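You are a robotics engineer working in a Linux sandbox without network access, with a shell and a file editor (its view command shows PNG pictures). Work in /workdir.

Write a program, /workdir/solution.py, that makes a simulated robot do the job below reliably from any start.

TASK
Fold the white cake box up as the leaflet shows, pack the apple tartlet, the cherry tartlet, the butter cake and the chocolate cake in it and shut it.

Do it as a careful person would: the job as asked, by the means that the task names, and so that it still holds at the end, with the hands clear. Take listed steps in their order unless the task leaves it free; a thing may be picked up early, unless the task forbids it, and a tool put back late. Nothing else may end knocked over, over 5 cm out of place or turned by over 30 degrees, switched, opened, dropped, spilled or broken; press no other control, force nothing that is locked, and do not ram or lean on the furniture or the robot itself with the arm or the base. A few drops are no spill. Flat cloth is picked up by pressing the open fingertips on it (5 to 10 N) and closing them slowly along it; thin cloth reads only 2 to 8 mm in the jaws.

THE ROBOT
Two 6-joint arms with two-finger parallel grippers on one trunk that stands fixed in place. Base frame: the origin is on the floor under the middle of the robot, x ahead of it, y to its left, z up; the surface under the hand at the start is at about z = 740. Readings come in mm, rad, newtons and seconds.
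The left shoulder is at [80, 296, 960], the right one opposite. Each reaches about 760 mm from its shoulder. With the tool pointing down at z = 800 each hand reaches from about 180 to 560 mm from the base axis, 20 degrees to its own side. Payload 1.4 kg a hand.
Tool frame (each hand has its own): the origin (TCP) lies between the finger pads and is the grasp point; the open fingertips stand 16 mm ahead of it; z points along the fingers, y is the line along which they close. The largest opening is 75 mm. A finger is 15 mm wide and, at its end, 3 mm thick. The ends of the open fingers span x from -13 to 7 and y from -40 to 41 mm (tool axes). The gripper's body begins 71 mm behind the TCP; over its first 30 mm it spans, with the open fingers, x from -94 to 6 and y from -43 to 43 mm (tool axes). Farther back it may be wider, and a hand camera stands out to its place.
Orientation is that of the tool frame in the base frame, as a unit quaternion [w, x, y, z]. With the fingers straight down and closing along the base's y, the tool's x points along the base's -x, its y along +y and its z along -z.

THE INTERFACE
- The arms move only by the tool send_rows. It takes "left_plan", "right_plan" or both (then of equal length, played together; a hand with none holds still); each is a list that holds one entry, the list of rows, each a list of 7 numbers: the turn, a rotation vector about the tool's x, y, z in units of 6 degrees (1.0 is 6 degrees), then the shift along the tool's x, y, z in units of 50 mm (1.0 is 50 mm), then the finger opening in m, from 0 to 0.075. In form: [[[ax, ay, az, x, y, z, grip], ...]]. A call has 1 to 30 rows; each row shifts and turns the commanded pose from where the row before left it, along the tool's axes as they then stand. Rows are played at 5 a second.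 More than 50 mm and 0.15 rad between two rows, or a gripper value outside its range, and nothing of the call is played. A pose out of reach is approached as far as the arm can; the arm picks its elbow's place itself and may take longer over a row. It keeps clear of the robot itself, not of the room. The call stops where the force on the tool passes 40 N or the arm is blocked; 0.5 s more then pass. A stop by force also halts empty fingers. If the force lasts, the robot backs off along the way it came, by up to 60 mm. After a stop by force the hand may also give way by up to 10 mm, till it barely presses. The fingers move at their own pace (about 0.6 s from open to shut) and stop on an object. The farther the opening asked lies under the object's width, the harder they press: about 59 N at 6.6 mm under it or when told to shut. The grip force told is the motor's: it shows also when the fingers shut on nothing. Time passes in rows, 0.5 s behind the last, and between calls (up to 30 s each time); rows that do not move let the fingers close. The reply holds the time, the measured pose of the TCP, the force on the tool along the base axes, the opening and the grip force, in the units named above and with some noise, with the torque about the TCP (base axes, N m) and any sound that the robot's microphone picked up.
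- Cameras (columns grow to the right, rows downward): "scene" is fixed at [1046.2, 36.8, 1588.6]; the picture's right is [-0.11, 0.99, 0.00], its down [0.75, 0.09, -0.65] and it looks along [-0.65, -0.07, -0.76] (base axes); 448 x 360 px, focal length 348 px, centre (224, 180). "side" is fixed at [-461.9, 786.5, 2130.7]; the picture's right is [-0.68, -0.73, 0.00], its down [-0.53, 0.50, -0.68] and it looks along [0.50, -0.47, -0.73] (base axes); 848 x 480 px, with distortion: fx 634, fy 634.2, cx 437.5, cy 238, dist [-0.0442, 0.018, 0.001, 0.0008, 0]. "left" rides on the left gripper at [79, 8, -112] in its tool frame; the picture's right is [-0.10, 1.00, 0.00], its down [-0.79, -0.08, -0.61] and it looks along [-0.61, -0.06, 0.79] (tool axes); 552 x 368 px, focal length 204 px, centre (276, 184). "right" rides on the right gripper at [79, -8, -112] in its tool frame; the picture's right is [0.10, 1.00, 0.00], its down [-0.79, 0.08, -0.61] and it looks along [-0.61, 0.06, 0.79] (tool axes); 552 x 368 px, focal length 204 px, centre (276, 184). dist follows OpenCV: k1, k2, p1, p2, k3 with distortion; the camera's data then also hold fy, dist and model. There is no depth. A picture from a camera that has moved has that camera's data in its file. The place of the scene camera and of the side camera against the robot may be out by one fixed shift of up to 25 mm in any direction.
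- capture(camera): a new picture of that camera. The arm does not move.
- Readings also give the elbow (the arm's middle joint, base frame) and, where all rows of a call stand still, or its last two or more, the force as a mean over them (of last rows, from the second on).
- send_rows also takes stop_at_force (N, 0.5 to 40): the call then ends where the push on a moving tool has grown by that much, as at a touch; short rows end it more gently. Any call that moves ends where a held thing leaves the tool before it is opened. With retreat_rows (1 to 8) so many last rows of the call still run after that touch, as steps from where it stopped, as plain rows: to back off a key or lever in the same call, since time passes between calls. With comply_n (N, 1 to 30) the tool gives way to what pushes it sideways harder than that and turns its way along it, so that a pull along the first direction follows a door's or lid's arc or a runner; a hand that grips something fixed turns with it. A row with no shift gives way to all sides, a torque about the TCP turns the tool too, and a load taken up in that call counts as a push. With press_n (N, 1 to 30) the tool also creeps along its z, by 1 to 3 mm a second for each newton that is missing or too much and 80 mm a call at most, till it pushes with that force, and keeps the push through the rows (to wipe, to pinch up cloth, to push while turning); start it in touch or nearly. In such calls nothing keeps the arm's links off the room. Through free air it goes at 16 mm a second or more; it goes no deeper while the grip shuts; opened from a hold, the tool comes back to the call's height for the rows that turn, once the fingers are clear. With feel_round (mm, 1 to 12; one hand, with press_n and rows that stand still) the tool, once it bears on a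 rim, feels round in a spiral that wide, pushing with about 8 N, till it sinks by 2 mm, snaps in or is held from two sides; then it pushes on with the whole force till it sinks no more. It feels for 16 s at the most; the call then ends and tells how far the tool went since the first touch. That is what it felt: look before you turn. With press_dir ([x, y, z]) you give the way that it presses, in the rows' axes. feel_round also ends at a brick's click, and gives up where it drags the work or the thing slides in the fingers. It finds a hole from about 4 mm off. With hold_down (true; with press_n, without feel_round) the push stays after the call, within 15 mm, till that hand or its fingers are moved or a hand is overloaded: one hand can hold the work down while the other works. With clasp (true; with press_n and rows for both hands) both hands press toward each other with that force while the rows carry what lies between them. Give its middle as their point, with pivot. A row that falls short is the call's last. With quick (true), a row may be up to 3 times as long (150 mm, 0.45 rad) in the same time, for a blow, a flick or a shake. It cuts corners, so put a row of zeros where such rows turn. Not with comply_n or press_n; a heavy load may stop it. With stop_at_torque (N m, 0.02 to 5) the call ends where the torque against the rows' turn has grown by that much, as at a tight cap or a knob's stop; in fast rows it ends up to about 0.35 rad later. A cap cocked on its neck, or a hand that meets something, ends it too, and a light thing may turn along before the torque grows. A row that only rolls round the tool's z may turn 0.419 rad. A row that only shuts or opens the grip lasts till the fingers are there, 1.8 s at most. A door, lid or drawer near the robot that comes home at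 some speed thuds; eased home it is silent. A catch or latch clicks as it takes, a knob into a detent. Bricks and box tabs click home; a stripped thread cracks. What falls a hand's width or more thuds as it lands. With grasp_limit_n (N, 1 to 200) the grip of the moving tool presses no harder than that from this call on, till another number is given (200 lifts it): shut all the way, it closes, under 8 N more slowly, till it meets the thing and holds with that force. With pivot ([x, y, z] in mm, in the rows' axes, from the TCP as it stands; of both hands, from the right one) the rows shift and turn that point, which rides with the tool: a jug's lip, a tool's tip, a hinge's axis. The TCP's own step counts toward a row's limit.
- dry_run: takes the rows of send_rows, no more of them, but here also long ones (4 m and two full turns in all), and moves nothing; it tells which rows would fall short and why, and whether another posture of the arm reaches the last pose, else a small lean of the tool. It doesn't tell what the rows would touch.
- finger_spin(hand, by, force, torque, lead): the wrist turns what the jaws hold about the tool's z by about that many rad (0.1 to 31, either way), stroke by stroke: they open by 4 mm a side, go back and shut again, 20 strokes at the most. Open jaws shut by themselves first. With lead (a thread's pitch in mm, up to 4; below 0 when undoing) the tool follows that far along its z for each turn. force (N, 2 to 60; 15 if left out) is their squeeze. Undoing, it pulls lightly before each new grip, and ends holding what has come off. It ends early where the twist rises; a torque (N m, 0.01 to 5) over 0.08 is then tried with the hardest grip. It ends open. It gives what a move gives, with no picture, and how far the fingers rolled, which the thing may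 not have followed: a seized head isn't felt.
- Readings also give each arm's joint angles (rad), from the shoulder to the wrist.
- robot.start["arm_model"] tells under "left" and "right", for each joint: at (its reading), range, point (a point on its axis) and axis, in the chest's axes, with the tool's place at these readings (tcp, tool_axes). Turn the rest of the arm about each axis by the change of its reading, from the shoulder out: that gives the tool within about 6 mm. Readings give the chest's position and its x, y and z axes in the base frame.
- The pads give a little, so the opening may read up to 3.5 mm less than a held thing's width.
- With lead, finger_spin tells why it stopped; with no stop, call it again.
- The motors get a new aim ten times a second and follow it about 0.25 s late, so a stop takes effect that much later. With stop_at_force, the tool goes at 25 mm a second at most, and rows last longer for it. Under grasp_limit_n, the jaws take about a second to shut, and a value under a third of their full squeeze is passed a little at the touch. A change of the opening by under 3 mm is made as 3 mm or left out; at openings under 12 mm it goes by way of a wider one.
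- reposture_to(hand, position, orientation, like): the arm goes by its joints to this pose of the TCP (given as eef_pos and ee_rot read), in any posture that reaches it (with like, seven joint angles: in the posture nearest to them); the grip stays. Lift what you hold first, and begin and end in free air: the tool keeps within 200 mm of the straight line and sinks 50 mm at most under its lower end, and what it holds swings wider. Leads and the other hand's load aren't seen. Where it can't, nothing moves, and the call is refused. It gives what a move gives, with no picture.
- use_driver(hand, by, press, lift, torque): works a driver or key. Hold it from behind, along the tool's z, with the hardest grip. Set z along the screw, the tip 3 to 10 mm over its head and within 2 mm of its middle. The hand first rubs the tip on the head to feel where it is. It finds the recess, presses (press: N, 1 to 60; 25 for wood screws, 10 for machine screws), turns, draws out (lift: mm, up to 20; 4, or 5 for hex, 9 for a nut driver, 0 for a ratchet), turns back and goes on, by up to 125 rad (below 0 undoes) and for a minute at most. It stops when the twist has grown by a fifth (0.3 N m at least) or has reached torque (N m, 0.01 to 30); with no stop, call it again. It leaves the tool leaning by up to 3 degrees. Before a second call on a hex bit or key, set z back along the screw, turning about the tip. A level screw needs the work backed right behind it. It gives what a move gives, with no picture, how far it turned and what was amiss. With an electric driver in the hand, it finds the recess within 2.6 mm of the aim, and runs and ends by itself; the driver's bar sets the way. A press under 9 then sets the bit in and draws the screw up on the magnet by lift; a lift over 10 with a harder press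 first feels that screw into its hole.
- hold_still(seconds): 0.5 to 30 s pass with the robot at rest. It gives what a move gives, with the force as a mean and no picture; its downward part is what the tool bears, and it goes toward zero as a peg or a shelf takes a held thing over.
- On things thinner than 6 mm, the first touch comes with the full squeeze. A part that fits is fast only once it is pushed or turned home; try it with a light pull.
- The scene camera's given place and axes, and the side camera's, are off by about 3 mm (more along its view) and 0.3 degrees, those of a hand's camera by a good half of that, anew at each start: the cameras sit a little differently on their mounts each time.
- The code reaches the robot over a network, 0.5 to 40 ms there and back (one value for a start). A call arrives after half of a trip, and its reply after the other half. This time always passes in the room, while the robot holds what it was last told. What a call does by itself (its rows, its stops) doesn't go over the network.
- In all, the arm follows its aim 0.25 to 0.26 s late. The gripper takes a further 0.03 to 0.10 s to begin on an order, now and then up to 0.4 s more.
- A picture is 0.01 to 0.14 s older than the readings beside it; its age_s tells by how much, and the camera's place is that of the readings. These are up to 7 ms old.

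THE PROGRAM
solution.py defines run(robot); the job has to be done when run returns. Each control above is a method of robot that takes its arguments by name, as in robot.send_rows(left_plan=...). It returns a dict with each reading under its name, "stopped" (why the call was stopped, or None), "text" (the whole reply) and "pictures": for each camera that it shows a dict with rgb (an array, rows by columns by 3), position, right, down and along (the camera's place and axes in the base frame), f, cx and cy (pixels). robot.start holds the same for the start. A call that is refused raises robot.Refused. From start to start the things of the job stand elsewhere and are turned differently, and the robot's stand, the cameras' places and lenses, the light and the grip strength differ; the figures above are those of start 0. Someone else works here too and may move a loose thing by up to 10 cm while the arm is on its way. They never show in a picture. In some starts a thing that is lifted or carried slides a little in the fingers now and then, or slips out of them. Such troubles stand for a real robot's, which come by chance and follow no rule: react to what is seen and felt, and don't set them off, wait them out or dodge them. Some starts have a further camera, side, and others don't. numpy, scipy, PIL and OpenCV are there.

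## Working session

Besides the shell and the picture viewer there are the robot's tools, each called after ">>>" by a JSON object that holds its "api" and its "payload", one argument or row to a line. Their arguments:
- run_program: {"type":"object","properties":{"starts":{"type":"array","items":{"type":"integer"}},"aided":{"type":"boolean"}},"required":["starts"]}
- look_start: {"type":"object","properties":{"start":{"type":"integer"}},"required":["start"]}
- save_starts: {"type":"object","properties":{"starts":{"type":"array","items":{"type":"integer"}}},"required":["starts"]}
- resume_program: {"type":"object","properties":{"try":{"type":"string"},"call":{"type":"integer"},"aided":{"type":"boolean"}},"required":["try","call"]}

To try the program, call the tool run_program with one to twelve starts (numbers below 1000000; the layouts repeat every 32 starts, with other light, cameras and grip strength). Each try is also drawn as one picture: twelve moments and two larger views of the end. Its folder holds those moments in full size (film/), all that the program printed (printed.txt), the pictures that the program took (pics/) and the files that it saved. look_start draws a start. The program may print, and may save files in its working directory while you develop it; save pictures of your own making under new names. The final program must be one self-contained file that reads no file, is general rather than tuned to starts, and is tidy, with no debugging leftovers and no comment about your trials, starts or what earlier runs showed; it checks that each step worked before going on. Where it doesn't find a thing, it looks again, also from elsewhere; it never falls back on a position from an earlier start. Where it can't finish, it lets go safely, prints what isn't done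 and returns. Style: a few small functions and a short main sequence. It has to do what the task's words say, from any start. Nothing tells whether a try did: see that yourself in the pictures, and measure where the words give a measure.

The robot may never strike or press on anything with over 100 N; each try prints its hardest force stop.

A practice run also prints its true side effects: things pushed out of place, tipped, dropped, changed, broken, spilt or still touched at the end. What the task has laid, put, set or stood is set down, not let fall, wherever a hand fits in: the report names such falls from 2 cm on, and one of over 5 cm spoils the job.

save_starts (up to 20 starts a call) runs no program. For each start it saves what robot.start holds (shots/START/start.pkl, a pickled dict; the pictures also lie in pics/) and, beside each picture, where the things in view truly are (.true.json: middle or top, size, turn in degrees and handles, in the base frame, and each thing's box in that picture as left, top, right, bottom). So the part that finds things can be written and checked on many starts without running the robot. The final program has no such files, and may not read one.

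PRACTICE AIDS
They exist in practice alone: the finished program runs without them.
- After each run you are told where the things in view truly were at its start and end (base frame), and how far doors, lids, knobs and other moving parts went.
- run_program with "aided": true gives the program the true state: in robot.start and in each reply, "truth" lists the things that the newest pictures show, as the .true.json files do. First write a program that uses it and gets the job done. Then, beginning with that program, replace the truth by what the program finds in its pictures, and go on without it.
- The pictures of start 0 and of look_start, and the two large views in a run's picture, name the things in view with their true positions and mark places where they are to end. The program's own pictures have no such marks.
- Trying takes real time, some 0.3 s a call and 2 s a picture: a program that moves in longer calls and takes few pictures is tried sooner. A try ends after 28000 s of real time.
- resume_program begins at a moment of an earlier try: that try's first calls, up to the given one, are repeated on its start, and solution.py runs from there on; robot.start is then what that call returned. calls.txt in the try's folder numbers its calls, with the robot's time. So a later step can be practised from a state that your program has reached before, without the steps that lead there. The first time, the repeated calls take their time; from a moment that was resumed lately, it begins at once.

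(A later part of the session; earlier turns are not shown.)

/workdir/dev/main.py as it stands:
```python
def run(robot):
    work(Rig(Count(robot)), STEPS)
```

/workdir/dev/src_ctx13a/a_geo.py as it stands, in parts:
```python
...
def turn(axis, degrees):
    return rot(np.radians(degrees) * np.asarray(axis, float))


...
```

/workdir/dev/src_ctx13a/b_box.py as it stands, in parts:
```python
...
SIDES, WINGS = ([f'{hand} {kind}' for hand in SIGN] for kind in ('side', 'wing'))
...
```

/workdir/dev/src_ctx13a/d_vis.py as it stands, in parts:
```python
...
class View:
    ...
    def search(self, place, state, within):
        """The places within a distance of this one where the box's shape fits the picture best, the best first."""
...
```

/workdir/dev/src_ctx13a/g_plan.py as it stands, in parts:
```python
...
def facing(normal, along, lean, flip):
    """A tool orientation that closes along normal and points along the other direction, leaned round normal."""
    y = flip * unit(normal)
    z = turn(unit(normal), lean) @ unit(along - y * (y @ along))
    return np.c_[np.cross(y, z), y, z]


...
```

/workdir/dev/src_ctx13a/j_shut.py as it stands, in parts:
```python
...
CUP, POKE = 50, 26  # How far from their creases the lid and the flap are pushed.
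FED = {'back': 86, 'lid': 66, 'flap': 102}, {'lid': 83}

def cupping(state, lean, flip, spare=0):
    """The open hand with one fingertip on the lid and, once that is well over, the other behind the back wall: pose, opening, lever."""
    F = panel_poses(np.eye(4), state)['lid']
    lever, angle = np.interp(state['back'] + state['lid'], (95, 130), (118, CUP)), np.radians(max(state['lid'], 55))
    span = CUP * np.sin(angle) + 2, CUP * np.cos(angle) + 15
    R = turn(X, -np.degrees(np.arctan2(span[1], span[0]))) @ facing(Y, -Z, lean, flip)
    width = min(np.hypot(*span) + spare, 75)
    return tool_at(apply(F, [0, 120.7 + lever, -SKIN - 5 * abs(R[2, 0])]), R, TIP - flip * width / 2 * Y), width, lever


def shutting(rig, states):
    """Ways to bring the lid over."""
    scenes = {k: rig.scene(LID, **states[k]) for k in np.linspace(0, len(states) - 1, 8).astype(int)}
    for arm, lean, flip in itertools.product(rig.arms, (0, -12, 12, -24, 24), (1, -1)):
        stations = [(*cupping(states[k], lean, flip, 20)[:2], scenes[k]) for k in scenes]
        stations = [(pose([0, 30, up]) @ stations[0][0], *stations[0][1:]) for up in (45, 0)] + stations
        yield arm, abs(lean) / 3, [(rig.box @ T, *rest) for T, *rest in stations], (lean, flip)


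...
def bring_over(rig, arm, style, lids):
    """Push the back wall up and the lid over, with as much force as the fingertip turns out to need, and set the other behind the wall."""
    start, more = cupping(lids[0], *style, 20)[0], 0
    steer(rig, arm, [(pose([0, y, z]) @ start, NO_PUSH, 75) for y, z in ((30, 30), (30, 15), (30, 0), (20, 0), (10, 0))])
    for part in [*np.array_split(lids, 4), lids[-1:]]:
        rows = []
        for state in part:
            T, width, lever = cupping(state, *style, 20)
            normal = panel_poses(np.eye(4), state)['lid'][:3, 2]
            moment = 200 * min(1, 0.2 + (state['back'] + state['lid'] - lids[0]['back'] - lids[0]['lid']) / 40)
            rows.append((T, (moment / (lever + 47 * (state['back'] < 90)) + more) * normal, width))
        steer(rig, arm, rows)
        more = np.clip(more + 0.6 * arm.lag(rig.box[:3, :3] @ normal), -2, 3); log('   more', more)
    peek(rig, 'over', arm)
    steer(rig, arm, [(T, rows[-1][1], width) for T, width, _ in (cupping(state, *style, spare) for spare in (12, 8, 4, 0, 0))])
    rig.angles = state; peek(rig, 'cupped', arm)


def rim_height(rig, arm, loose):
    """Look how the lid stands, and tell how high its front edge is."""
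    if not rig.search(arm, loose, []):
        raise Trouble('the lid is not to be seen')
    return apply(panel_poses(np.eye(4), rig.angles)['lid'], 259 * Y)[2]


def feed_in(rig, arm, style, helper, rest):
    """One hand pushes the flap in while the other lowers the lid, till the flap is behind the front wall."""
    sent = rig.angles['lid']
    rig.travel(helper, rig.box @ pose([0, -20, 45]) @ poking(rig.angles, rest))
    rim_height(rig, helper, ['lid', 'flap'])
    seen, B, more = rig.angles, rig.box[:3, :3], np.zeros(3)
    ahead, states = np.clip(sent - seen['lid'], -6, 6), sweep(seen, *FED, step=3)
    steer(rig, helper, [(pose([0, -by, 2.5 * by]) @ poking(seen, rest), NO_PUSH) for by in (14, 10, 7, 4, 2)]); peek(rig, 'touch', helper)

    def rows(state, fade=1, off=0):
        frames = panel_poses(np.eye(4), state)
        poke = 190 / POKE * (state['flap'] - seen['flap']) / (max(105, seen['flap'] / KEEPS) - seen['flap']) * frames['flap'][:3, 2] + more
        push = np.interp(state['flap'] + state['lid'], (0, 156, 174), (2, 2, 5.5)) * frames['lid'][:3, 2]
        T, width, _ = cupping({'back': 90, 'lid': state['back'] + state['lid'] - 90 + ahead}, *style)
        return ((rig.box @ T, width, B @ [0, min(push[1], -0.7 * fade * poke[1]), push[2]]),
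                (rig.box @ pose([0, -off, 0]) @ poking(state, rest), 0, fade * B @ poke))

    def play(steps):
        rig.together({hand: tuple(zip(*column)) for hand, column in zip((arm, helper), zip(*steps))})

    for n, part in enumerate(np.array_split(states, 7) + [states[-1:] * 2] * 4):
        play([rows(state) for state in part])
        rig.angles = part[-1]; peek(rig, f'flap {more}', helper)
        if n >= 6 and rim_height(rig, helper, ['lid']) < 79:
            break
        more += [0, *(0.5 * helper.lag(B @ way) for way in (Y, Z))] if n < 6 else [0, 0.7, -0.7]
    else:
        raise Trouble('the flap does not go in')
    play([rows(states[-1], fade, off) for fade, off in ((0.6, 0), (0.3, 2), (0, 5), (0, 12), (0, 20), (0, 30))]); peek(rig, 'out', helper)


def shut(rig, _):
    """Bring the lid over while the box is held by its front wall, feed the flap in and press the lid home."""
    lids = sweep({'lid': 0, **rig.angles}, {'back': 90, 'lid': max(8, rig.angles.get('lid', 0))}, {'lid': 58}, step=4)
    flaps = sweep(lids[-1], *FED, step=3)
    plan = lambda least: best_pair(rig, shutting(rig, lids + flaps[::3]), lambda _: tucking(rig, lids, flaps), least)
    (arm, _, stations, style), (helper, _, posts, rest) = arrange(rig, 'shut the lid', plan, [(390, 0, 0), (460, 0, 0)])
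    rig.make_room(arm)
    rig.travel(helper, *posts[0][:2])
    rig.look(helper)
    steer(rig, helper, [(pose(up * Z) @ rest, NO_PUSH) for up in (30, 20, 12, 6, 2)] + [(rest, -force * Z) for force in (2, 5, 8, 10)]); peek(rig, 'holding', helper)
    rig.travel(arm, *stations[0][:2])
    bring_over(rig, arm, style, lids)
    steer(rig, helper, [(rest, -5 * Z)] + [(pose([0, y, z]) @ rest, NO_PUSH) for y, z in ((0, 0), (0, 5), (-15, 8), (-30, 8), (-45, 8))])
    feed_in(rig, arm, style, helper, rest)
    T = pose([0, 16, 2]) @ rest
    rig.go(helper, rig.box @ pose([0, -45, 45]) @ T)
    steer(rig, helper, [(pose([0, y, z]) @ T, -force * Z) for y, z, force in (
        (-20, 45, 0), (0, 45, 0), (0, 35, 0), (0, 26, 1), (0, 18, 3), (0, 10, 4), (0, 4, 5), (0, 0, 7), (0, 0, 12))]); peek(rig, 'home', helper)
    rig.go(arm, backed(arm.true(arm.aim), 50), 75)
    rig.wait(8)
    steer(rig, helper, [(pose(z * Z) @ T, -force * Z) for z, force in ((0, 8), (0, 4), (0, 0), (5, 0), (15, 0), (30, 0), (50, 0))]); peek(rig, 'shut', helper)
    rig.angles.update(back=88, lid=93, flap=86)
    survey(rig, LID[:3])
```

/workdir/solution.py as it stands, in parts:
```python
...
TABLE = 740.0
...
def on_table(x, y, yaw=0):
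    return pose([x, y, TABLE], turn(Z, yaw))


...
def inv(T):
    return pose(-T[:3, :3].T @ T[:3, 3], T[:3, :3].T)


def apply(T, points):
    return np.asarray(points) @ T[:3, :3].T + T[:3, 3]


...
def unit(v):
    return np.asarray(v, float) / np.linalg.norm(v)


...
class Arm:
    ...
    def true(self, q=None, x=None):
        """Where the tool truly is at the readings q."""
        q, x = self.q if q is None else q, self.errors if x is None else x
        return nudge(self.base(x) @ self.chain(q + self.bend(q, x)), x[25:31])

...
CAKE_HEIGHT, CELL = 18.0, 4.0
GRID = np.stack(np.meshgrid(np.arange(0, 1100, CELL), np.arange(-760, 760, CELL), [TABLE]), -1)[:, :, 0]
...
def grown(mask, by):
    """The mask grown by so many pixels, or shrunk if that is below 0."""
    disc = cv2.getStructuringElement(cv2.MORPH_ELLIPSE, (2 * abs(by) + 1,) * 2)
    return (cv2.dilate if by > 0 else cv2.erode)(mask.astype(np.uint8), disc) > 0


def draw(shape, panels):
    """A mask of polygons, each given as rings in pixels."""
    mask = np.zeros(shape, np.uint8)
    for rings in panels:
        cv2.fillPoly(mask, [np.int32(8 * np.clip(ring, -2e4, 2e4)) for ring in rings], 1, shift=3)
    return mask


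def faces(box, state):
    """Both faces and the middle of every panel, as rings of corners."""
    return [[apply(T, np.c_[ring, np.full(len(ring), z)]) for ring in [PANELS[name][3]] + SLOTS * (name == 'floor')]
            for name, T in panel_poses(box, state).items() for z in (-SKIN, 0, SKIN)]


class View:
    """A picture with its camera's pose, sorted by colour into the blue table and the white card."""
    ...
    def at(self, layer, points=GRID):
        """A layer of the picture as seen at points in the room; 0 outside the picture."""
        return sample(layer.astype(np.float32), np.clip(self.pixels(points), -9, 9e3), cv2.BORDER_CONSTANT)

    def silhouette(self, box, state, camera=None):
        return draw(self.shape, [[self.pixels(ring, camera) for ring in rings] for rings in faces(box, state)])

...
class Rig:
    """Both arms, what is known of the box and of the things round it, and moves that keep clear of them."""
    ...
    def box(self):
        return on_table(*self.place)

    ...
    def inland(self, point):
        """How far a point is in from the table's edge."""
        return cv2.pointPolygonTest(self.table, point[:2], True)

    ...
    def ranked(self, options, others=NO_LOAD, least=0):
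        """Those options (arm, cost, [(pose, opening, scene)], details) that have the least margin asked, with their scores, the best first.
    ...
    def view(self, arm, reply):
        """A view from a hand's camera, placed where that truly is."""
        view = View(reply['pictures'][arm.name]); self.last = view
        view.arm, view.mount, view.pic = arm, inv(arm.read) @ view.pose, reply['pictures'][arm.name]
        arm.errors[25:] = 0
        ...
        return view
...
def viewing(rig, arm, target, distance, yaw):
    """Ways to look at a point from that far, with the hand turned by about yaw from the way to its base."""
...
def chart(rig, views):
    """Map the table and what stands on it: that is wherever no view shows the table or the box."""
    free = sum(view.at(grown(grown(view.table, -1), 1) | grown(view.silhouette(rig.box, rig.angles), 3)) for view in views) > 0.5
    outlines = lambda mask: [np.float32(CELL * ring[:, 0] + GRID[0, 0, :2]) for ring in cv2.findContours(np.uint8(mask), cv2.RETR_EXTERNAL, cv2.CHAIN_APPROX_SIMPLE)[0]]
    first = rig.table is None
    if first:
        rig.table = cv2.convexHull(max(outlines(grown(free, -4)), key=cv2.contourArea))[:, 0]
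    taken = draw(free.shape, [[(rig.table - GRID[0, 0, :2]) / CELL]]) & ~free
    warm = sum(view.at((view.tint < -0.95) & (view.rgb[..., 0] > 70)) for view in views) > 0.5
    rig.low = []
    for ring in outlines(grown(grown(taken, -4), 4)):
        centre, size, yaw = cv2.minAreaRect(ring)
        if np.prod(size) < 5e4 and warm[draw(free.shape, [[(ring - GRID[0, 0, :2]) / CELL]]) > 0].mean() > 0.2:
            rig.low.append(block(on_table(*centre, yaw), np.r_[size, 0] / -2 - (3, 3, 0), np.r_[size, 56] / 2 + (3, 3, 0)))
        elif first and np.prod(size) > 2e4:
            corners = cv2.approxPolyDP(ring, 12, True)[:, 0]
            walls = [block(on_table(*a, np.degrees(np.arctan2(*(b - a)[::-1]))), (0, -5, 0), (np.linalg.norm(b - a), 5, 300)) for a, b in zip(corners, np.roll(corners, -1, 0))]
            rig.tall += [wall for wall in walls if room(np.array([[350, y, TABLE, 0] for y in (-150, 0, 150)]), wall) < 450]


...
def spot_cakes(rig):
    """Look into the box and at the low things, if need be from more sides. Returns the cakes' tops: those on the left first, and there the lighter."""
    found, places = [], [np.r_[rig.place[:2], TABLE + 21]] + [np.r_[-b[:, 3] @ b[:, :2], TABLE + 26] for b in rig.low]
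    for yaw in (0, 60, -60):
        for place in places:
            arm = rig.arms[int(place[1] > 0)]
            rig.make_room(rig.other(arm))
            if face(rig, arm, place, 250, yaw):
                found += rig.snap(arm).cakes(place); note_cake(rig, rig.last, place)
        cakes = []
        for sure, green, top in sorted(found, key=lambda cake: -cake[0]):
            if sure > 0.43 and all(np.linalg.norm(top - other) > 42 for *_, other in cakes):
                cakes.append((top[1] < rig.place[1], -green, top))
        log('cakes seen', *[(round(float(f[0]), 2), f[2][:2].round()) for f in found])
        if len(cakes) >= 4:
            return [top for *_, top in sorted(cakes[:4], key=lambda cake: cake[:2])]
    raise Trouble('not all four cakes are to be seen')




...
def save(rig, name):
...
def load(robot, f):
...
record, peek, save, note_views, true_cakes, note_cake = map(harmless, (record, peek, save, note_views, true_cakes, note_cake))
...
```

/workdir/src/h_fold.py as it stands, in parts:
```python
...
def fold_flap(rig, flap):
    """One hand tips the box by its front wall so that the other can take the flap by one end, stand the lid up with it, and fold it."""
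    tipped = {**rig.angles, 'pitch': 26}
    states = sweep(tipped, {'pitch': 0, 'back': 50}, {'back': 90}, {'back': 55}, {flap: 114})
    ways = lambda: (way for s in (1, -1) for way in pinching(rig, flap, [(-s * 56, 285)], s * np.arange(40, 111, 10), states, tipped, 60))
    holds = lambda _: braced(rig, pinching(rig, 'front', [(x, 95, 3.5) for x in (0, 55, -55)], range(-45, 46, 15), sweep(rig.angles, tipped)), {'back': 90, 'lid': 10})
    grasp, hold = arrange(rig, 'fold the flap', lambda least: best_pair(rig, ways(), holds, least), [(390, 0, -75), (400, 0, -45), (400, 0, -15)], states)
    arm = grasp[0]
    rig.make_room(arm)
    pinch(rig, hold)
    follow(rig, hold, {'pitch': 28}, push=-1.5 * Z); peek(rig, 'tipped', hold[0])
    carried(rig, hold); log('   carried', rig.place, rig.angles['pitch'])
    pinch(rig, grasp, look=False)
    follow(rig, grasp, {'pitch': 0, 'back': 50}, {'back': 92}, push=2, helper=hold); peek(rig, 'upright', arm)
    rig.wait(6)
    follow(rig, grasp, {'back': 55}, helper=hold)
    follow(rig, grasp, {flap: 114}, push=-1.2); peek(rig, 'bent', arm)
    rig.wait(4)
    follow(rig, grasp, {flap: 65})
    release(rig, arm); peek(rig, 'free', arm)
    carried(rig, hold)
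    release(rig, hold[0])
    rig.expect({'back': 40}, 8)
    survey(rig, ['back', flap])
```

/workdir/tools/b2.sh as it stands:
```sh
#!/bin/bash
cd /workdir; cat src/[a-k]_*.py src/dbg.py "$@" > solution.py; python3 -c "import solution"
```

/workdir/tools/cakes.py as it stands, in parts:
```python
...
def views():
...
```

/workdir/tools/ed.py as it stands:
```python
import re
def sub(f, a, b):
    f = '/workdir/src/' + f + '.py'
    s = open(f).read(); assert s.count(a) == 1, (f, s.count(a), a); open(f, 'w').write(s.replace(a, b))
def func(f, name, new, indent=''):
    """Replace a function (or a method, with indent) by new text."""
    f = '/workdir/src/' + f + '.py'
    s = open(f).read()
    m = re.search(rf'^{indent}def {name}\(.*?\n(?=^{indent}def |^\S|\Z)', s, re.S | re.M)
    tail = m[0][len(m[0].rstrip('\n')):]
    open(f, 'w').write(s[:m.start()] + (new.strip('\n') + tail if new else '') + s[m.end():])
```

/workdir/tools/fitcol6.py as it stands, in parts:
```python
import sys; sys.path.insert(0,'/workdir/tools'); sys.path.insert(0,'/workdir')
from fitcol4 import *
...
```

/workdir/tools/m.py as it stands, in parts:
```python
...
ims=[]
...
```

```bash
cd /workdir && cat > /tmp/e3.py <<'E'
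import sys; sys.path.insert(0,'/workdir/tools')
from ed import *
sub('h_fold', "{'back': 55}, {flap: 114})\n    ways", "{'back': 55}, {flap: 114, **dict.fromkeys(WINGS, 125)})\n    ways")
sub('h_fold', "stand the lid up with it, and fold it.\"\"\"", "stand the lid up with it, and fold it.\n    The wings give way to the fingers then.\"\"\"")
sub('j_shut', "FED = {'back': 86,", "FED = {'back': 87,")
sub('j_shut', "poke = 190 / POKE", "poke = 175 / POKE")
sub('j_shut', """    lever, angle = np.interp(state['back'] + state['lid'], (95, 130), (118, CUP)), np.radians(max(state['lid'], 55))
    span = CUP * np.sin(angle) + 2, CUP * np.cos(angle) + 15
    R = turn(X, -np.degrees(np.arctan2(span[1], span[0]))) @ facing(Y, -Z, lean, flip)
""", """    over, angle = np.interp(state['back'] + state['lid'], (95, 130), (0, 1)), np.radians(max(state['lid'], 55))
    lever, span = 118 + over * (CUP - 118), (CUP * np.sin(angle) + 2, CUP * np.cos(angle) + 15)
    R = turn(X, -np.degrees(np.arctan2(span[1], span[0] + over * spare))) @ facing(Y, -Z, lean, flip)
""")
sub('j_shut', "cupping(states[k], lean, flip, 20)", "cupping(states[k], lean, flip, 28 * (k < len(lids)))")
sub('j_shut', "def shutting(rig, states):\n    \"\"\"Ways to bring the lid over.\"\"\"\n", "def shutting(rig, lids, flaps):\n    \"\"\"Ways to bring the lid over and down.\"\"\"\n    states = lids + flaps[::3]\n")
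sub('j_shut', "shutting(rig, lids + flaps[::3])", "shutting(rig, lids, flaps)")
sub('j_shut', "cupping(lids[0], *style, 20)", "cupping(lids[0], *style, 28)")
sub('j_shut', "cupping(state, *style, 20)", "cupping(state, *style, 28)")
sub('j_shut', "for spare in (12, 8, 4, 0, 0)", "for spare in (20, 13, 8, 4, 0, 0)")
sub('j_shut', "def rim_height(rig, arm, loose):", "def rim_height(rig, arm):")
sub('j_shut', "rig.search(arm, loose, [])", "rig.search(arm, ['lid', 'flap'], [])")
sub('j_shut', "rim_height(rig, helper, ['lid', 'flap'])", "rim_height(rig, helper)")
sub('j_shut', "rim_height(rig, helper, ['lid'])", "rim_height(rig, helper)")
E
python3 /tmp/e3.py && tools/b2.sh dev/main.py && cat src/i_pack.py && awk '/STEP pack/{n++} n==1' runs/057_start245/log.txt | tools/F 300 | head -12; sed -n '/def cakes/,/^    def \|^def /p' src/d_vis.py
```

```text
BERTHS = [(-35, 31, 21), (35, 31, 21), (-35, -28, 21), (35, -28, 21)]
CAKE = np.array([(17 * np.cos(a), 17 * np.sin(a), -9) for a in np.radians(range(0, 360, 60))])


def packed(rig):
    """The tops of the cakes that are in the box, in its frame, and of those still to be set. Till all are in, one that is off its berth has to move first."""
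    tops = np.array(spot_cakes(rig))
    local = apply(inv(rig.box), tops)
    inside = np.all(np.abs(local[:, :2]) < (78, 62), 1)
    done = inside if inside.all() else cdist(local, BERTHS).min(1) < 16
    return list(local[done]), [*tops[inside & ~done], *tops[~inside]]


def cake_blocks(tops):
    return [block(on_table(*top[:2], yaw), (-24, -14, 0), (24, 14, top[2] - TABLE)) for top in tops for yaw in (0, 60, 120)]


def gripping(arm, top, lean, width, scene):
    """Ways for the fingers to stand on either side of a cake, leaned that much about the line along which they close."""
    for yaw in range(-105, 106, 15):
        T = tool_at(top - (15 - lean / 12) * Z, arm.leaning(top, lean, yaw, yaw), TIP + (lean / 4.5 - 5) * X)
        yield arm, abs(yaw) / 40, [(pose(up * Z) @ T, width, scene) for up in (TABLE + 78 - top[2], 25, 0)], top


def packing(rig, inside, outside, least):
    """For each cake outside: what stands round it, the way to take it, and the way to set it in the box with the same lean."""
    inside, scene, boards, plans = [apply(rig.box, top) for top in inside], rig.scene(['floor']), rig.low, []
    for k, top in enumerate(outside):
        rig.low, ways = cake_blocks(inside + outside[k + 1:]), []
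        berths = [berth for berth in apply(rig.box, BERTHS) if all(np.linalg.norm((berth - other)[:2]) > 42 for other in inside)]
        for arm, lean in itertools.product(rig.arms, (0, 10, 20, 28, 35, 42)):
            for score, take in rig.ranked(gripping(arm, top, lean, 75, scene))[:1]:
                sets = ((arm, cost + n / 2, *rest) for n, berth in enumerate(berths) for _, cost, *rest in gripping(arm, berth, lean, 60, scene))
                ways += [(min(score, 12) + 2 * other - lean / 10, take, put) for other, put in rig.ranked(sets, least=least)[:1]]
        if ways:
            plans.append((rig.low, *max(ways, key=lambda way: way[0])[1:]))
            inside.append(plans[-1][2][3])
    rig.low = boards
    return len(plans) == len(outside) and plans


def cake_near(view, top):
    seen = min((seen for *_, seen in view.cakes(top)), key=lambda seen: np.linalg.norm(seen - top), default=top + 99); log('  cake off', seen - top)
    if np.linalg.norm(seen - top) > 28:
        raise Trouble('a cake is not where it was')
    return seen


def take(rig, option):
    """Come over a cake, look where it is, feel how high it stands, grip it lightly and lift it."""
    arm, _, ((above, *_), _, (T, *_)), top = option
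    rig.make_room(rig.other(arm))
    rig.travel(arm, above, 75)
    rig.go(arm, pose(32 * Z) @ T, step=10)
    view = rig.snap(arm); note_cake(rig, view, top)
    seen, presses = cake_near(view, top), np.r_[np.zeros(9), 2, 4, 6, 7, 7]
    rig.move(arm, [pose(seen - top + up * Z) @ T for up in (32, 32, 32, 26, 20, 14, 9, 5, 1, -2, -3, -3, -3, -3)], push=np.outer(presses, -Z))
    fingers = arm.balls(arm.q, arm.width)[0]
    seen = cake_near(view, np.r_[seen[:2], np.min(fingers[:, 2] - fingers[:, 3]) + CAKE_HEIGHT]); log('  felt top', seen[2] - top[2])
    T = pose(seen - top + Z) @ T
    rig.move(arm, [pose(up * Z) @ T for up in (0, 2, 4, 2, 0, 0)]); peek(rig, 'round', arm)
    rig.move(arm, [T] * 4, 42, grasp_limit_n=4); peek(rig, 'gripped', arm)
    if rig.reply[arm.name + '_grip_force'] < 1.3 or arm.width > 58:
        raise Trouble('missed a cake')
    arm.load, arm.source = np.c_[apply(inv(T), seen + CAKE), np.full(len(CAKE), 9)], T
    rig.go(arm, pose((seen - top) * (1, 1, 0)) @ above, step=8); peek(rig, 'lifted', arm)


def carry(rig, arm, T):
    """Take a cake straight across if that way is free."""
    way = arm.joints(np.array(line(arm.true(arm.aim), T, 20)))
    if rig.margin(arm, way, arm.width, rig.scene(), rig.body(rig.other(arm))).min() > 0:
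        rig.go(arm, T, step=20)
    else:
        rig.travel(arm, T)


def set_down(rig, arm, T):
    rig.move(arm, [pose(up * Z) @ T for up in (54, 47, 40, 33, 26, 19, 12, 7, 3, 1, 0, -1)]); peek(rig, 'set', arm)
    arm.load = NO_LOAD
    rig.move(arm, [T] * 3 + line(T, pose(60 * Z) @ T, 8), 60, grasp_limit_n=200); peek(rig, 'left', arm)


def pack(rig, _):
    """Set each cake that is still outside on a free part of the box's floor, and count them again."""
    inside, outside = packed(rig)
    plans = arrange(rig, 'pack the cakes', lambda least: packing(rig, inside, outside, least), [(390, 0, -75), (400, 0, -15)])
    box, boards = rig.box, rig.low
    for rig.low, grasp, (arm, _, stations, berth) in plans:
        log('plan pack', arm.name, grasp[3].round(), apply(inv(box), berth).round(), 'lean', np.degrees(np.arccos(-stations[0][0][2, 2])))
        take(rig, grasp)
        carry(rig, arm, rig.box @ inv(box) @ stations[0][0])
        rig.look(arm); peek(rig, 'over', arm)
        set_down(rig, arm, rig.box @ inv(box) @ stations[-1][0]); log('   cakes', true_cakes(rig))
    rig.low = boards
    rig.angles['cakes'] = len(packed(rig)[0])
STEP pack cakes 1173.0
cakes seen (0.67, array([443., -343.])) (0.85, array([467., -265.]))
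cakes seen (0.67, array([443., -343.])) (0.85, array([467., -265.])) (0.69, array([446., -343.])) (0.84, array([470., -265.]))
cakes seen (0.67, array([443., -343.])) (0.85, array([467., -265.])) (0.69, array([446., -343.])) (0.84, array([470., -265.])) (0.73, array([438., -338.])) (0.85, array([470., -262.]))
TROUBLE not all four cakes are to be seen
 look542 182 199 349 [1.7 0.1 -0.8 -0.1 -0.1 0 ] 
 look544 34 35 58 [-0.2 -2.2 -2.3 0.1 -0.1 0 ] lid:1~1/5 
 look549 155 189 264 [1.2 1.2 0.3 -0.1 -0.1 0.1] 
 look551 184 236 256 [-1.5 -1.2 -1.7 -0 0.3 -0.4] rw:99~1/92 
survey [398 0.1 -20.9] [395 2 741 -20 0.] low 2 tall 4
    def cakes(self, around):
        """The warm-coloured cylinders of a cake's size whose tops are near a point and at its height: how sure they are, how much green they have, and their places."""
        steps = np.arange(-100, 101) * 1.5
        grid, near = around + np.stack(np.meshgrid(steps, steps, [0]), -1)[:, :, 0], steps[80:121] + 1j * steps[80:121, None]
        ring, disc = np.exp(2j * np.angle(near) - (np.abs(near) - 24.5) ** 2 / 4), np.abs(near) < 21
        over = lambda layer, kernel: cv2.filter2D(np.float32(layer), -1, kernel, borderType=cv2.BORDER_CONSTANT)

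        def edged(depth, arc):
            light = np.log(self.at(self.rgb, grid - depth * Z) + 12)
            slope = (cv2.Sobel(light, -1, 1, 0) + 1j * cv2.Sobel(light, -1, 0, 1)) ** 2
            edge = slope.sum(2) / (np.abs(slope).sum(2) + 0.3)
            return sum(over(part(edge), part(arc) / np.abs(arc).sum()) for part in (np.real, np.imag))

        foot = ring * (np.real(near * complex(*(self.pose[:2, 3] - around[:2])).conjugate()) >= 0)
        fit, rgb = 0.68 * edged(0, ring) + 0.32 * edged(CAKE_HEIGHT, foot), self.at(self.rgb, grid)
        warm, green = (over(layer, disc / disc.sum()) for layer in (rgb[..., 0] > 1.2 * rgb[..., 2], rgb[..., 1]))
        peaks = (fit > 0.36) & (warm > 0.6) & (fit == cv2.dilate(fit, np.ones((25, 25))))
        return list(zip(fit[peaks], green[peaks], grid[peaks]))

    def outline(self, camera, state):
```

```bash
cd /workdir && cat > /tmp/c245.py <<'E'
import sys, os
sys.path.insert(0, '/workdir'); os.chdir('/tmp')
import numpy as np, solution as S
from solution import *
rig = S.load(None, '057_start245/504')
print(rig.place, [(-b[:, 3] @ b[:, :2], b[:, 4]) for b in rig.low], rig.table.round().tolist())
for b in rig.low:
    p = np.r_[-b[:, 3] @ b[:, :2], TABLE]
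    for arm in rig.arms: print(p, arm.name, [len(rig.ranked(viewing(rig, arm, p, 250, yaw))) for yaw in (0, 60, -60)])
E
python3 /tmp/c245.py; ls runs/057_start245 | grep -v "^look\|^[0-9]*.pkl" | head -30 | tr '\n' ' '; grep -h "survey" runs/057_start245/log.txt | head -20; python3 - <<'E'
import json,glob
for n in range(32):
    th = {t['name']: t for f in glob.glob(f'/workdir/shots/{n}/pics/*.true.json') for t in json.load(open(f))['things']}
    print(n, [tuple(round(v) for v in th[k]['centre'][:2]) for k in ('apple tartlet','cherry tartlet','butter cake','chocolate cake')], end='\n' if n%2 else ' ')
E
```

```text
[397.    0.3 -21. ] [(array([944., 748.]), array([11., 27., 14.])), (array([606., 748.]), array([11., 45., 14.])), (array([ 454.8, -305.1]), array([88.2, 50.7, 14. ]))] [[636.0, -608.0], [708.0, -604.0], [728.0, -592.0], [972.0, -212.0], [976.0, -204.0], [1016.0, 480.0], [1016.0, 488.0], [1012.0, 632.0], [996.0, 740.0], [992.0, 756.0], [364.0, 756.0], [220.0, 736.0], [216.0, 732.0], [216.0, 692.0], [252.0, -552.0], [256.0, -588.0], [264.0, -592.0], [320.0, -612.0]]
[944. 748. 740.] right [0, 0, 0]
[944. 748. 740.] left [0, 0, 0]
[606. 748. 740.] right [0, 0, 0]
[606. 748. 740.] left [18, 21, 21]
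[ 454.8 -305.1  740. ] right [51, 54, 54]
[ 454.8 -305.1  740. ] left [15, 18, 18]
cake507.pkl cake510.pkl cake514.pkl cake518.pkl cake522.pkl cake526.pkl cake530.pkl cake533.pkl cake537.pkl cake556.pkl cake559.pkl cake563.pkl cake567.pkl cake570.pkl cake574.pkl cake579.pkl cake582.pkl cake585.pkl cake605.pkl cake610.pkl cake614.pkl cake616.pkl cake621.pkl cake626.pkl cake628.pkl cake632.pkl cake636.pkl cake655.pkl cake661.pkl cake666.pkl survey [522.8 141.6  78.5] [520. 147. 741.  79.   0.] low 2 tall 4
survey [524.3 147.   81. ] [525. 151. 742.  82.   0.] low 2 tall 4
survey [335.3  -2.7 -93.3] [334.  -1. 742. -93.   0.] low 3 tall 4
survey [336.6  -2.2 -93.2] [334.  -1. 742. -93.   0.] low 3 tall 4
survey [336.7  -2.8 -93.2] [334.  -1. 742. -93.   0.] low 2 tall 4
survey [337.7  -3.2 -93.2] [334.  -1. 742. -93.   0.] low 3 tall 4
survey [397.    0.3 -21. ] [395.   2. 741. -20.   0.] low 3 tall 4
survey [398.    0.1 -20.9] [395.   2. 741. -20.   0.] low 2 tall 4
survey [397.4  -0.4 -20.9] [395.   2. 741. -20.   0.] low 2 tall 4
survey [397.2  -0.7 -21. ] [395.   2. 741. -20.   0.] low 2 tall 4
survey [397.2  -0.2 -21.1] [395.   2. 741. -20.   0.] low 2 tall 4
survey [397.1  -1.9 -20.9] [395.   2. 741. -20.   0.] low 3 tall 4
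survey [397.2  -1.9 -21. ] [395.   2. 741. -20.   0.] low 1 tall 4
0 [(441, 354), (365, 395), (371, -107), (389, -191)] 1 [(360, 259), (354, 345), (531, -291), (531, -377)]
2 [(453, 519), (481, 438), (591, -238), (536, -172)] 3 [(370, 294), (333, 216), (507, -286), (554, -359)]
4 [(266, 327), (351, 339), (337, -260), (299, -338)] 5 [(459, 272), (475, 356), (408, -265), (323, -277)]
6 [(394, 322), (429, 401), (332, -402), (416, -385)] 7 [(342, 184), (410, 236), (451, -289), (368, -312)]
8 [(340, 368), (262, 331), (554, -258), (469, -272)] 9 [(275, 255), (290, 340), (400, -293), (324, -334)]
10 [(317, 340), (401, 357), (327, -239), (385, -303)] 11 [(460, 279), (536, 320), (456, -280), (418, -203)]
12 [(442, 166), (365, 204), (332, -412), (418, -421)] 13 [(501, 350), (421, 383), (532, -303), (540, -217)]
14 [(404, 394), (328, 434), (415, -206), (437, -123)] 15 [(424, 459), (394, 379), (312, -136), (398, -138)]
16 [(329, 325), (371, 250), (403, -383), (317, -388)] 17 [(317, 274), (262, 341), (434, -327), (377, -262)]
18 [(317, 435), (337, 352), (373, -150), (351, -233)] 19 [(405, 346), (461, 281), (371, -363), (350, -279)]
20 [(360, 291), (359, 377), (294, -331), (380, -324)] 21 [(630, 418), (547, 439), (438, -338), (468, -258)]
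22 [(351, 392), (339, 307), (303, -265), (348, -339)] 23 [(432, 404), (486, 471), (512, -252), (439, -298)]
24 [(448, 372), (369, 337), (425, -272), (349, -232)] 25 [(551, 314), (535, 399), (498, -202), (416, -175)]
26 [(350, 440), (386, 361), (530, -313), (446, -332)] 27 [(360, 201), (275, 187), (285, -301), (370, -314)]
28 [(496, 427), (581, 434), (556, -252), (552, -338)] 29 [(402, 185), (317, 195), (330, -405), (410, -374)]
30 [(442, 429), (382, 368), (428, -178), (468, -102)] 31 [(528, 269), (446, 297), (345, -238), (429, -218)]
```

```bash
cd /workdir && cat tools/hull.py | head -30; sed -n '/^def note_views/,/^def /p' src/dbg.py; ls runs/057_start245 | grep -i -E "view|chart" | head; python3 tools/m.py view/a.png 2 1.0 shots/21/pics/*scene.png shots/21/pics/*left.png; ls view | head -20
```

```text
import sys; sys.path.insert(0,'/workdir')
from solution import *
import glob, types
from PIL import Image
ims=[]
for s in sys.argv[1:]:
    d=pickle.load(open(sorted(glob.glob(f'/workdir/runs/{s}/views*.pkl'))[0],'rb')); views=[]
    for pic,T in d['views']: v=View(pic); v.pose=T; views.append(v)
    rig=types.SimpleNamespace(table=None,tall=[],low=[],angles=d['angles'],box=on_table(*d['place'])); chart(rig,views)
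    img=np.zeros((*GRID.shape[:2],3),np.float32)
    for v in views[::-1]:
        c=v.at(v.rgb); m=(c.min(2)>45)|((c.max(2)>0)&(img.max(2)==0)); img[m]=c[m]
    bare=sum(v.at(grown(v.table,-1)) for v in views)>.5; img[bare]=0.5*img[bare]+(0,0,120)
    img=np.uint8(img.clip(0,255)); cv2.polylines(img,[np.int32((rig.table-GRID[0,0,:2])/CELL)],True,(255,0,0))
    ims.append(img[30:-30,:230])
while len(ims)%6: ims.append(0*ims[0])
Image.fromarray(np.vstack([np.hstack(ims[i:i+6]) for i in range(0,len(ims),6)])).save('/workdir/view/a.png')
def note_views(rig, views):
    pickle.dump(dict(views=[(v.pic, v.pose) for v in views], place=rig.place, angles=rig.angles), open(f'views{rig.robot.calls:03d}.pkl', 'wb'))
    log('survey', rig.place, true_box(rig.truth), 'low', len(rig.low), 'tall', len(rig.tall))
def true_cakes(rig):
views023.pkl
views057.pkl
views421.pkl
views433.pkl
views445.pkl
views457.pkl
views504.pkl
views553.pkl
views602.pkl
views652.pkl
a.png
b.png
cal.pkl
leaf.png
left0.png
out.png
scenes.pngTraceback (most recent call last):
  File "/workdir/tools/m.py", line 19, in <module>
    W.save('view/'+out+'.png')
    ~~~~~~^^^^^^^^^^^^^^^^^^^^
    fp = builtins.open(filename, "w+b")
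FileNotFoundError: [Errno 2] No such file or directory: 'view/view/a.png.png'
```

```bash
cd /workdir && cat > tools/chartv.py <<'E'
"""chartv.py run_start views.pkl: the chart of a later survey, and the views it came from"""
import sys; sys.path.insert(0,'/workdir')
from solution import *
import glob, types
from PIL import Image
s = sys.argv[1]; rig = types.SimpleNamespace(table=None, tall=[], low=[]); ims = []
for f in [sorted(glob.glob(f'/workdir/runs/{s}/views*.pkl'))[0]] + [f'/workdir/runs/{s}/views{n}.pkl' for n in sys.argv[2:]]:
    d = pickle.load(open(f, 'rb')); views = []
    for pic, T in d['views']: v = View(pic); v.pose = T; views.append(v)
    rig.angles, rig.box = d['angles'], on_table(*d['place']); chart(rig, views)
    img = np.zeros((*GRID.shape[:2], 3), np.float32)
    for v in views[::-1]:
        c = v.at(v.rgb); m = (c.min(2) > 45) | ((c.max(2) > 0) & (img.max(2) == 0)); img[m] = c[m]
    bare = sum(v.at(grown(grown(v.table, -1), 1)) for v in views) > .5; img[bare] = 0.5 * img[bare] + (0, 0, 120)
    img = np.uint8(img.clip(0, 255)); cv2.polylines(img, [np.int32((rig.table - GRID[0, 0, :2]) / CELL)], True, (255, 0, 0))
    for col, bs in (((0, 255, 0), rig.low), ((255, 255, 0), rig.tall)):
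        for b in bs:
            T = inv(np.r_[b[:, :4], [[0, 0, 0, 1]]]); P = apply(T, b[:, 4] * [[1, 1, 0], [1, -1, 0], [-1, -1, 0], [-1, 1, 0]])
            cv2.polylines(img, [np.int32((P[:, :2] - GRID[0, 0, :2]) / CELL)], True, col)
    ims.append(img)
Image.fromarray(np.hstack(ims)).save('/workdir/view/a.png')
E
python3 tools/chartv.py 057_start245 504 && python3 tools/m.py b 1 1.5 shots/21/pics/*scene.png
```

```text
(no output)
```

View /workdir/view/a.png

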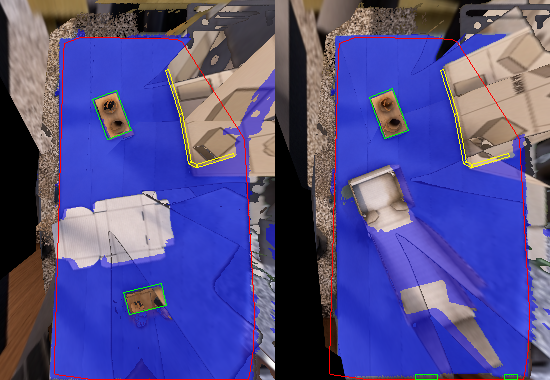

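View /workdir/view/b.png

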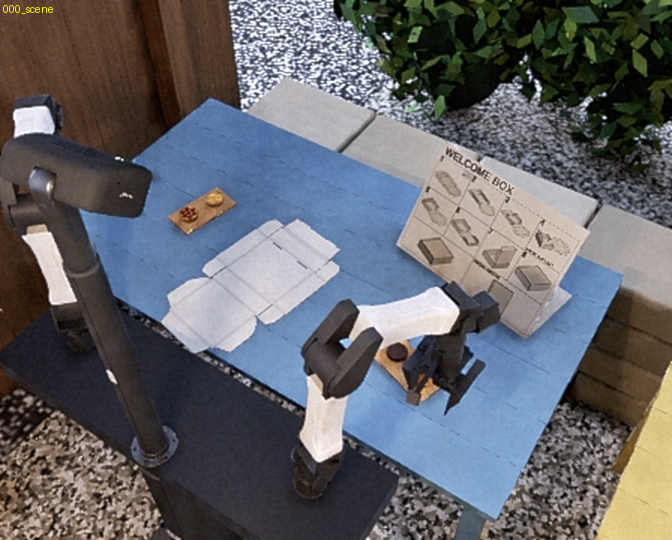

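```bash
cd /workdir && grep -n "def draw" -A8 src/d_vis.py; grep -n "def grown" -A4 src/d_vis.py; grep -n "def silhouette" -A6 src/d_vis.py; grep -n "^GRID\|^CELL" src/*.py
```

```text
28:def draw(shape, panels):
29-    """A mask of polygons, each given as rings in pixels."""
30-    mask = np.zeros(shape, np.uint8)
31-    for rings in panels:
32-        cv2.fillPoly(mask, [np.int32(8 * np.clip(ring, -2e4, 2e4)) for ring in rings], 1, shift=3)
33-    return mask
34-
35-
36-def faces(box, state):
22:def grown(mask, by):
23-    """The mask grown by so many pixels, or shrunk if that is below 0."""
24-    disc = cv2.getStructuringElement(cv2.MORPH_ELLIPSE, (2 * abs(by) + 1,) * 2)
25-    return (cv2.dilate if by > 0 else cv2.erode)(mask.astype(np.uint8), disc) > 0
26-
64:    def silhouette(self, box, state, camera=None):
65-        return draw(self.shape, [[self.pixels(ring, camera) for ring in rings] for rings in faces(box, state)])
66-
67-    def belies(self, box, state, camera=None):
68-        """Whether the table shows where the box should be."""
69-        inside = grown(self.silhouette(box, state, camera), -4)
70-        return np.sum(inside & self.table & (self.tint > -0.13)) > 0.04 * self.card[inside].sum() + 60
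src/d_vis.py:11:GRID = np.stack(np.meshgrid(np.arange(0, 1100, CELL), np.arange(-760, 760, CELL), [TABLE]), -1)[:, :, 0]
```

```bash
cd /workdir && cat > /tmp/e4.py <<'E'
import sys; sys.path.insert(0,'/workdir/tools')
from ed import *
sub('f_find', '''that is wherever no view shows the table or the box."""
    free = sum(view.at(grown(grown(view.table, -1), 1) | grown(view.silhouette(rig.box, rig.angles), 3)) for view in views) > 0.5
''', '''that is wherever no view shows the table, but for the box."""
    cells = lambda points: (points[:, :2] - GRID[0, 0, :2]) / CELL
    free = sum(view.at(grown(grown(view.table, -1), 1)) for view in views) > 0.5
    free |= grown(draw(free.shape, [[cells(rings[0])] for rings in faces(rig.box, rig.angles)]), 2)
''')
sub('f_find', "[[(rig.table - GRID[0, 0, :2]) / CELL]]", "[[cells(rig.table)]]")
sub('f_find', "if np.prod(size) < 5e4 and warm[draw(free.shape, [[(ring - GRID[0, 0, :2]) / CELL]]) > 0].mean() > 0.2:", "if np.prod(size) < 5e4 and rig.inland(centre) > 30 and warm[draw(free.shape, [[cells(ring)]]) > 0].mean() > 0.2:")
sub('f_find', """    for yaw in (0, 60, -60):
        for place in places:
""", """    elsewhere = [np.array([x, y, TABLE + 26]) for y in (330, -330) for x in (350, 550)]
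    for yaw, more in ((0, []), (60, []), (-60, elsewhere)):
        for place in places + more:
""")
E
python3 /tmp/e4.py && tools/b2.sh dev/main.py && cat > tools/lows.py <<'E'
"""lows.py NNN...: boards found in every survey of these runs, against the true ones"""
import sys; sys.path.insert(0,'/workdir')
from solution import *
import glob, types, json
for run in sorted(d for a in sys.argv[1:] for d in glob.glob(f'/workdir/runs/{a}_start*')):
    n = int(run.split('start')[1]) % 32
    th = {t['name']: np.array(t['centre'][:2]) for f in glob.glob(f'/workdir/shots/{n}/pics/*.true.json') for t in json.load(open(f))['things'] if 'centre' in t}
    true = [(th[a] + th[b]) / 2 for a, b in (('apple tartlet', 'cherry tartlet'), ('butter cake', 'chocolate cake'))]
    rig = types.SimpleNamespace(table=None, tall=[], low=[]); rig.inland = lambda p: Rig.inland(rig, p); out = []
    for f in sorted(glob.glob(run + '/views*.pkl'))[:5]:
        d = pickle.load(open(f, 'rb')); views = []
        for pic, T in d['views']: v = View(pic); v.pose = T; views.append(v)
        rig.angles, rig.box = d['angles'], on_table(*d['place']); chart(rig, views)
        out.append(f[-7:-4] + ':' + ','.join(f'{min(np.linalg.norm(-b[:, 3] @ b[:, :2] - t) for t in true):.0f}({2*b[:2,4].max():.0f}x{2*b[:2,4].min():.0f})' for b in rig.low))
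    print(run[-8:], len(rig.tall), *out)
E
python3 tools/lows.py 057 053
```

```text
3_start1 6 024:3(170x102),12(162x90) 143:2(177x103),9(178x102) 456:4(179x106),9(178x102) 615:3(179x104)
_start10 4 026:9(182x100),6(170x93) 467:3(186x104),10(181x100) 541:3(186x104),12(182x97) 575:1(186x99),12(179x99) 704:2(184x104),12(181x96)
_start11 3 024:12(162x95),15(169x95) 148:10(179x98),17(180x95) 469:12(183x85),17(178x96) 628:12(182x86),16(176x95)
_start12 2 024:4(167x97),7(172x101) 066:674(102x81),9(186x97),11(177x104) 090:671(106x84),8(184x98),10(176x102) 115:668(92x85),10(183x97),8(177x101) 140:668(87x87),9(183x99),7(176x101)
_start13 2 025:4(169x90),10(169x98) 467:3(180x100),6(176x99) 633:1(180x99)
3_start2 1 024:6(170x90),6(174x65)
3_start3 2 024:8(178x100),8(175x89) 454:5(181x106),3(183x101) 526:7(180x103),4(182x101) 560:7(178x103),4(180x102) 593:8(180x106),4(183x102)
3_start4 7 024:7(185x96),9(153x90)
3_start6 3 024:10(180x103),5(181x102) 422:5(182x106),5(180x102) 500:6(184x104),6(180x102) 618:6(184x105),5(181x101)
3_start7 3 024:507(321x71),11(176x84),2(167x90) 092:5(181x101),4(181x101) 225:2(182x104),5(181x97) 247:6(184x115),4(180x97) 292:3(182x107),5(181x98)
3_start8 3 023:12(140x104),10(170x101) 250:6(181x108),5(185x102) 475:5(181x104),5(185x100) 630:5(181x104),6(186x101)
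3_start9 3 025:19(181x94),4(180x103) 292:9(180x109),2(172x103) 415:7(184x110),3(177x100) 436:7(180x107),2(175x101) 613:5(184x109),1(172x101)
start112 6 024:15(169x80),5(152x98) 392:7(174x100),10(178x102) 404:7(171x101),9(179x102) 416:7(171x98),8(177x101) 428:7(171x101),9(179x99)
start145 5 024:10(189x105),12(182x81) 449:5(184x104),6(184x97) 464:5(186x103),5(183x98) 477:4(187x105),6(184x97) 489:2(193x105),5(182x98)
start178 6 023:5(158x95),17(162x90) 316:4(183x103),16(175x97) 373:5(182x102),16(176x97) 428:4(177x102),17(173x96) 486:9(182x98),18(173x96)
start211 3 025:9(166x91),6(167x98) 434:6(177x99),1(180x99) 599:5(178x100),2(178x98)
start245 4 023:11(156x92),6(171x101) 057:6(183x100),8(173x99) 421:22(184x136),6(175x103) 433:30(192x150),6(177x102) 445:21(187x135),6(177x102)
start278 4 023:11(174x97),8(184x87) 484:8(188x108),13(183x100) 639:9(184x105),12(182x101)
start314 4 024:10(171x79),3(171x97) 398:4(179x101),6(185x100) 560:4(180x100),6(184x99)
start348 2 023:17(157x99),12(174x66) 231:28(186x118),19(174x99) 328:32(189x99),19(172x100) 391:29(194x97),19(180x100) 425:31(192x98),22(171x103)
start383 5 025:8(165x93),5(164x89) 102:3(182x97),12(181x101) 126:2(182x97),12(182x100) 374:2(182x95),11(183x99) 409:3(182x96),10(181x100)
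start386 1 024:6(162x86),9(167x61) 275:5(176x102),7(177x93) 468:5(178x103),6(178x95) 617: 682:
_start46 2 025:11(129x92),4(167x73) 307:21(179x97),14(175x100) 379:21(180x102),12(180x100) 430:19(176x103),11(180x101) 473:21(180x101),11(180x101)
_start79 3 023:10(175x83),4(170x90) 305:9(182x102),5(174x94) 488:8(182x98),7(179x99) 500:7(182x97),6(178x102) 515:10(183x99),8(178x98)
```

```bash
cd /workdir && sed -n 40,62p src/d_vis.py && cat > /tmp/warm.py <<'E'
import sys; sys.path.insert(0,'/workdir')
from solution import *
import glob, json
for run in sorted(d for a in sys.argv[1:] for d in glob.glob(f'/workdir/runs/{a}_start*')):
    n = int(run.split('start')[1]) % 32
    th = {t['name']: np.array(t['centre'][:2]) for f in glob.glob(f'/workdir/shots/{n}/pics/*.true.json') for t in json.load(open(f))['things'] if 'centre' in t}
    f = sorted(glob.glob(run + '/views*.pkl'))[-1]; d = pickle.load(open(f, 'rb')); out = []
    for a, b in (('apple tartlet', 'cherry tartlet'), ('butter cake', 'chocolate cake')):
        c = np.r_[(th[a] + th[b]) / 2, TABLE + 8]; u = unit(th[a] - th[b]); P = np.array([[c + t * np.array([-u[1], u[0], 0]) for t in (-30, -15, 0, 15, 30)]])
        vals = []
        for pic, T in d['views']:
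            v = View(pic); v.pose = T; r = v.at(v.rgb, P)
            if r.min() > 5: vals.append((np.median(v.at(v.tint, P)), np.median(r[..., 0])))
        out.append(' '.join(f'{t:.2f}/{r:.0f}' for t, r in sorted(vals)[:3]))
    cards = [np.median(View(pic).tint[View(pic).card]) for pic, T in d['views'][:1]]
    print(run[-8:], ' | '.join(out), 'card', np.round(cards, 2))
E
python3 /tmp/warm.py 057
```

```text
class View:
    """A picture with its camera's pose, sorted by colour into the blue table and the white card."""

    def __init__(self, pic):
        self.pose = pose(pic['position'], square([pic['right'], pic['down'], pic['along']]).T)
        self.focus, self.centre = pic['f'], np.array([pic['cx'], pic['cy']]) - 0.5
        self.rgb = cv2.GaussianBlur(pic['rgb'].astype(np.float32), (0, 0), 0.7)
        self.shape, blue = self.rgb.shape[:2], blueness(self.rgb)
        self.tint = blue - np.median(np.r_[0.4, blue[(blue > 0.2) & (self.rgb[..., 2] > 70)]])
        self.table = (self.tint > -0.2) & (self.rgb[..., 2] > 60)
        self.card = (self.tint < -0.2) & (self.tint > -0.75) & (self.rgb.min(2) > 75)
        self.evidence = 1.0 * grown(self.card, -2) - grown(self.table, -2)

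    def pixels(self, points, camera=None):
        """Where points lie in the picture, for the camera's own pose or another."""
        d = apply(inv(self.pose if camera is None else camera), points)
        return self.focus * d[..., :2] / np.maximum(d[..., 2:], 5.0) + self.centre

    def at(self, layer, points=GRID):
        """A layer of the picture as seen at points in the room; 0 outside the picture."""
        return sample(layer.astype(np.float32), np.clip(self.pixels(points), -9, 9e3), cv2.BORDER_CONSTANT)
start112 -0.92/207 -0.85/207 | -0.82/220 -0.78/241 card [-0.4]
start145 -1.17/141 -1.14/155 | -1.05/170 -1.00/146 -0.97/144 card [-0.6]
start178 -1.21/173 -1.07/187 | -1.42/161 -1.15/172 -1.10/143 card [-0.5]
start211 -0.94/199 -0.94/255 -0.92/195 | -0.97/236 -0.88/254 card [-0.5]
start245 -1.20/156 -0.74/45 -0.43/36 | -0.91/173 -0.89/132 -0.87/172 card [-0.6]
start278 -1.12/186 -1.09/160 | -1.07/164 -0.97/178 card [-0.5]
start314 -1.11/175 -1.02/188 | -0.95/182 -0.94/204 -0.94/25 card [-0.6]
start348 -1.20/197 -1.20/202 -0.32/30 | -1.60/157 -1.46/183 -1.39/148 card [-0.5]
start383 -1.11/139 -1.10/154 -1.09/153 | -1.06/197 -0.99/179 -0.98/164 card [-0.5]
start386 -0.77/211 -0.76/223 -0.32/29 | -0.71/218 -0.70/227 -0.69/214 card [-0.4]
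_start46 -1.06/175 -1.00/155 | -0.83/171 -0.80/107 -0.46/137 card [-0.5]
_start79 -1.12/124 -0.98/69 | -0.95/189 -0.92/182 -0.91/191 card [-0.5]
```

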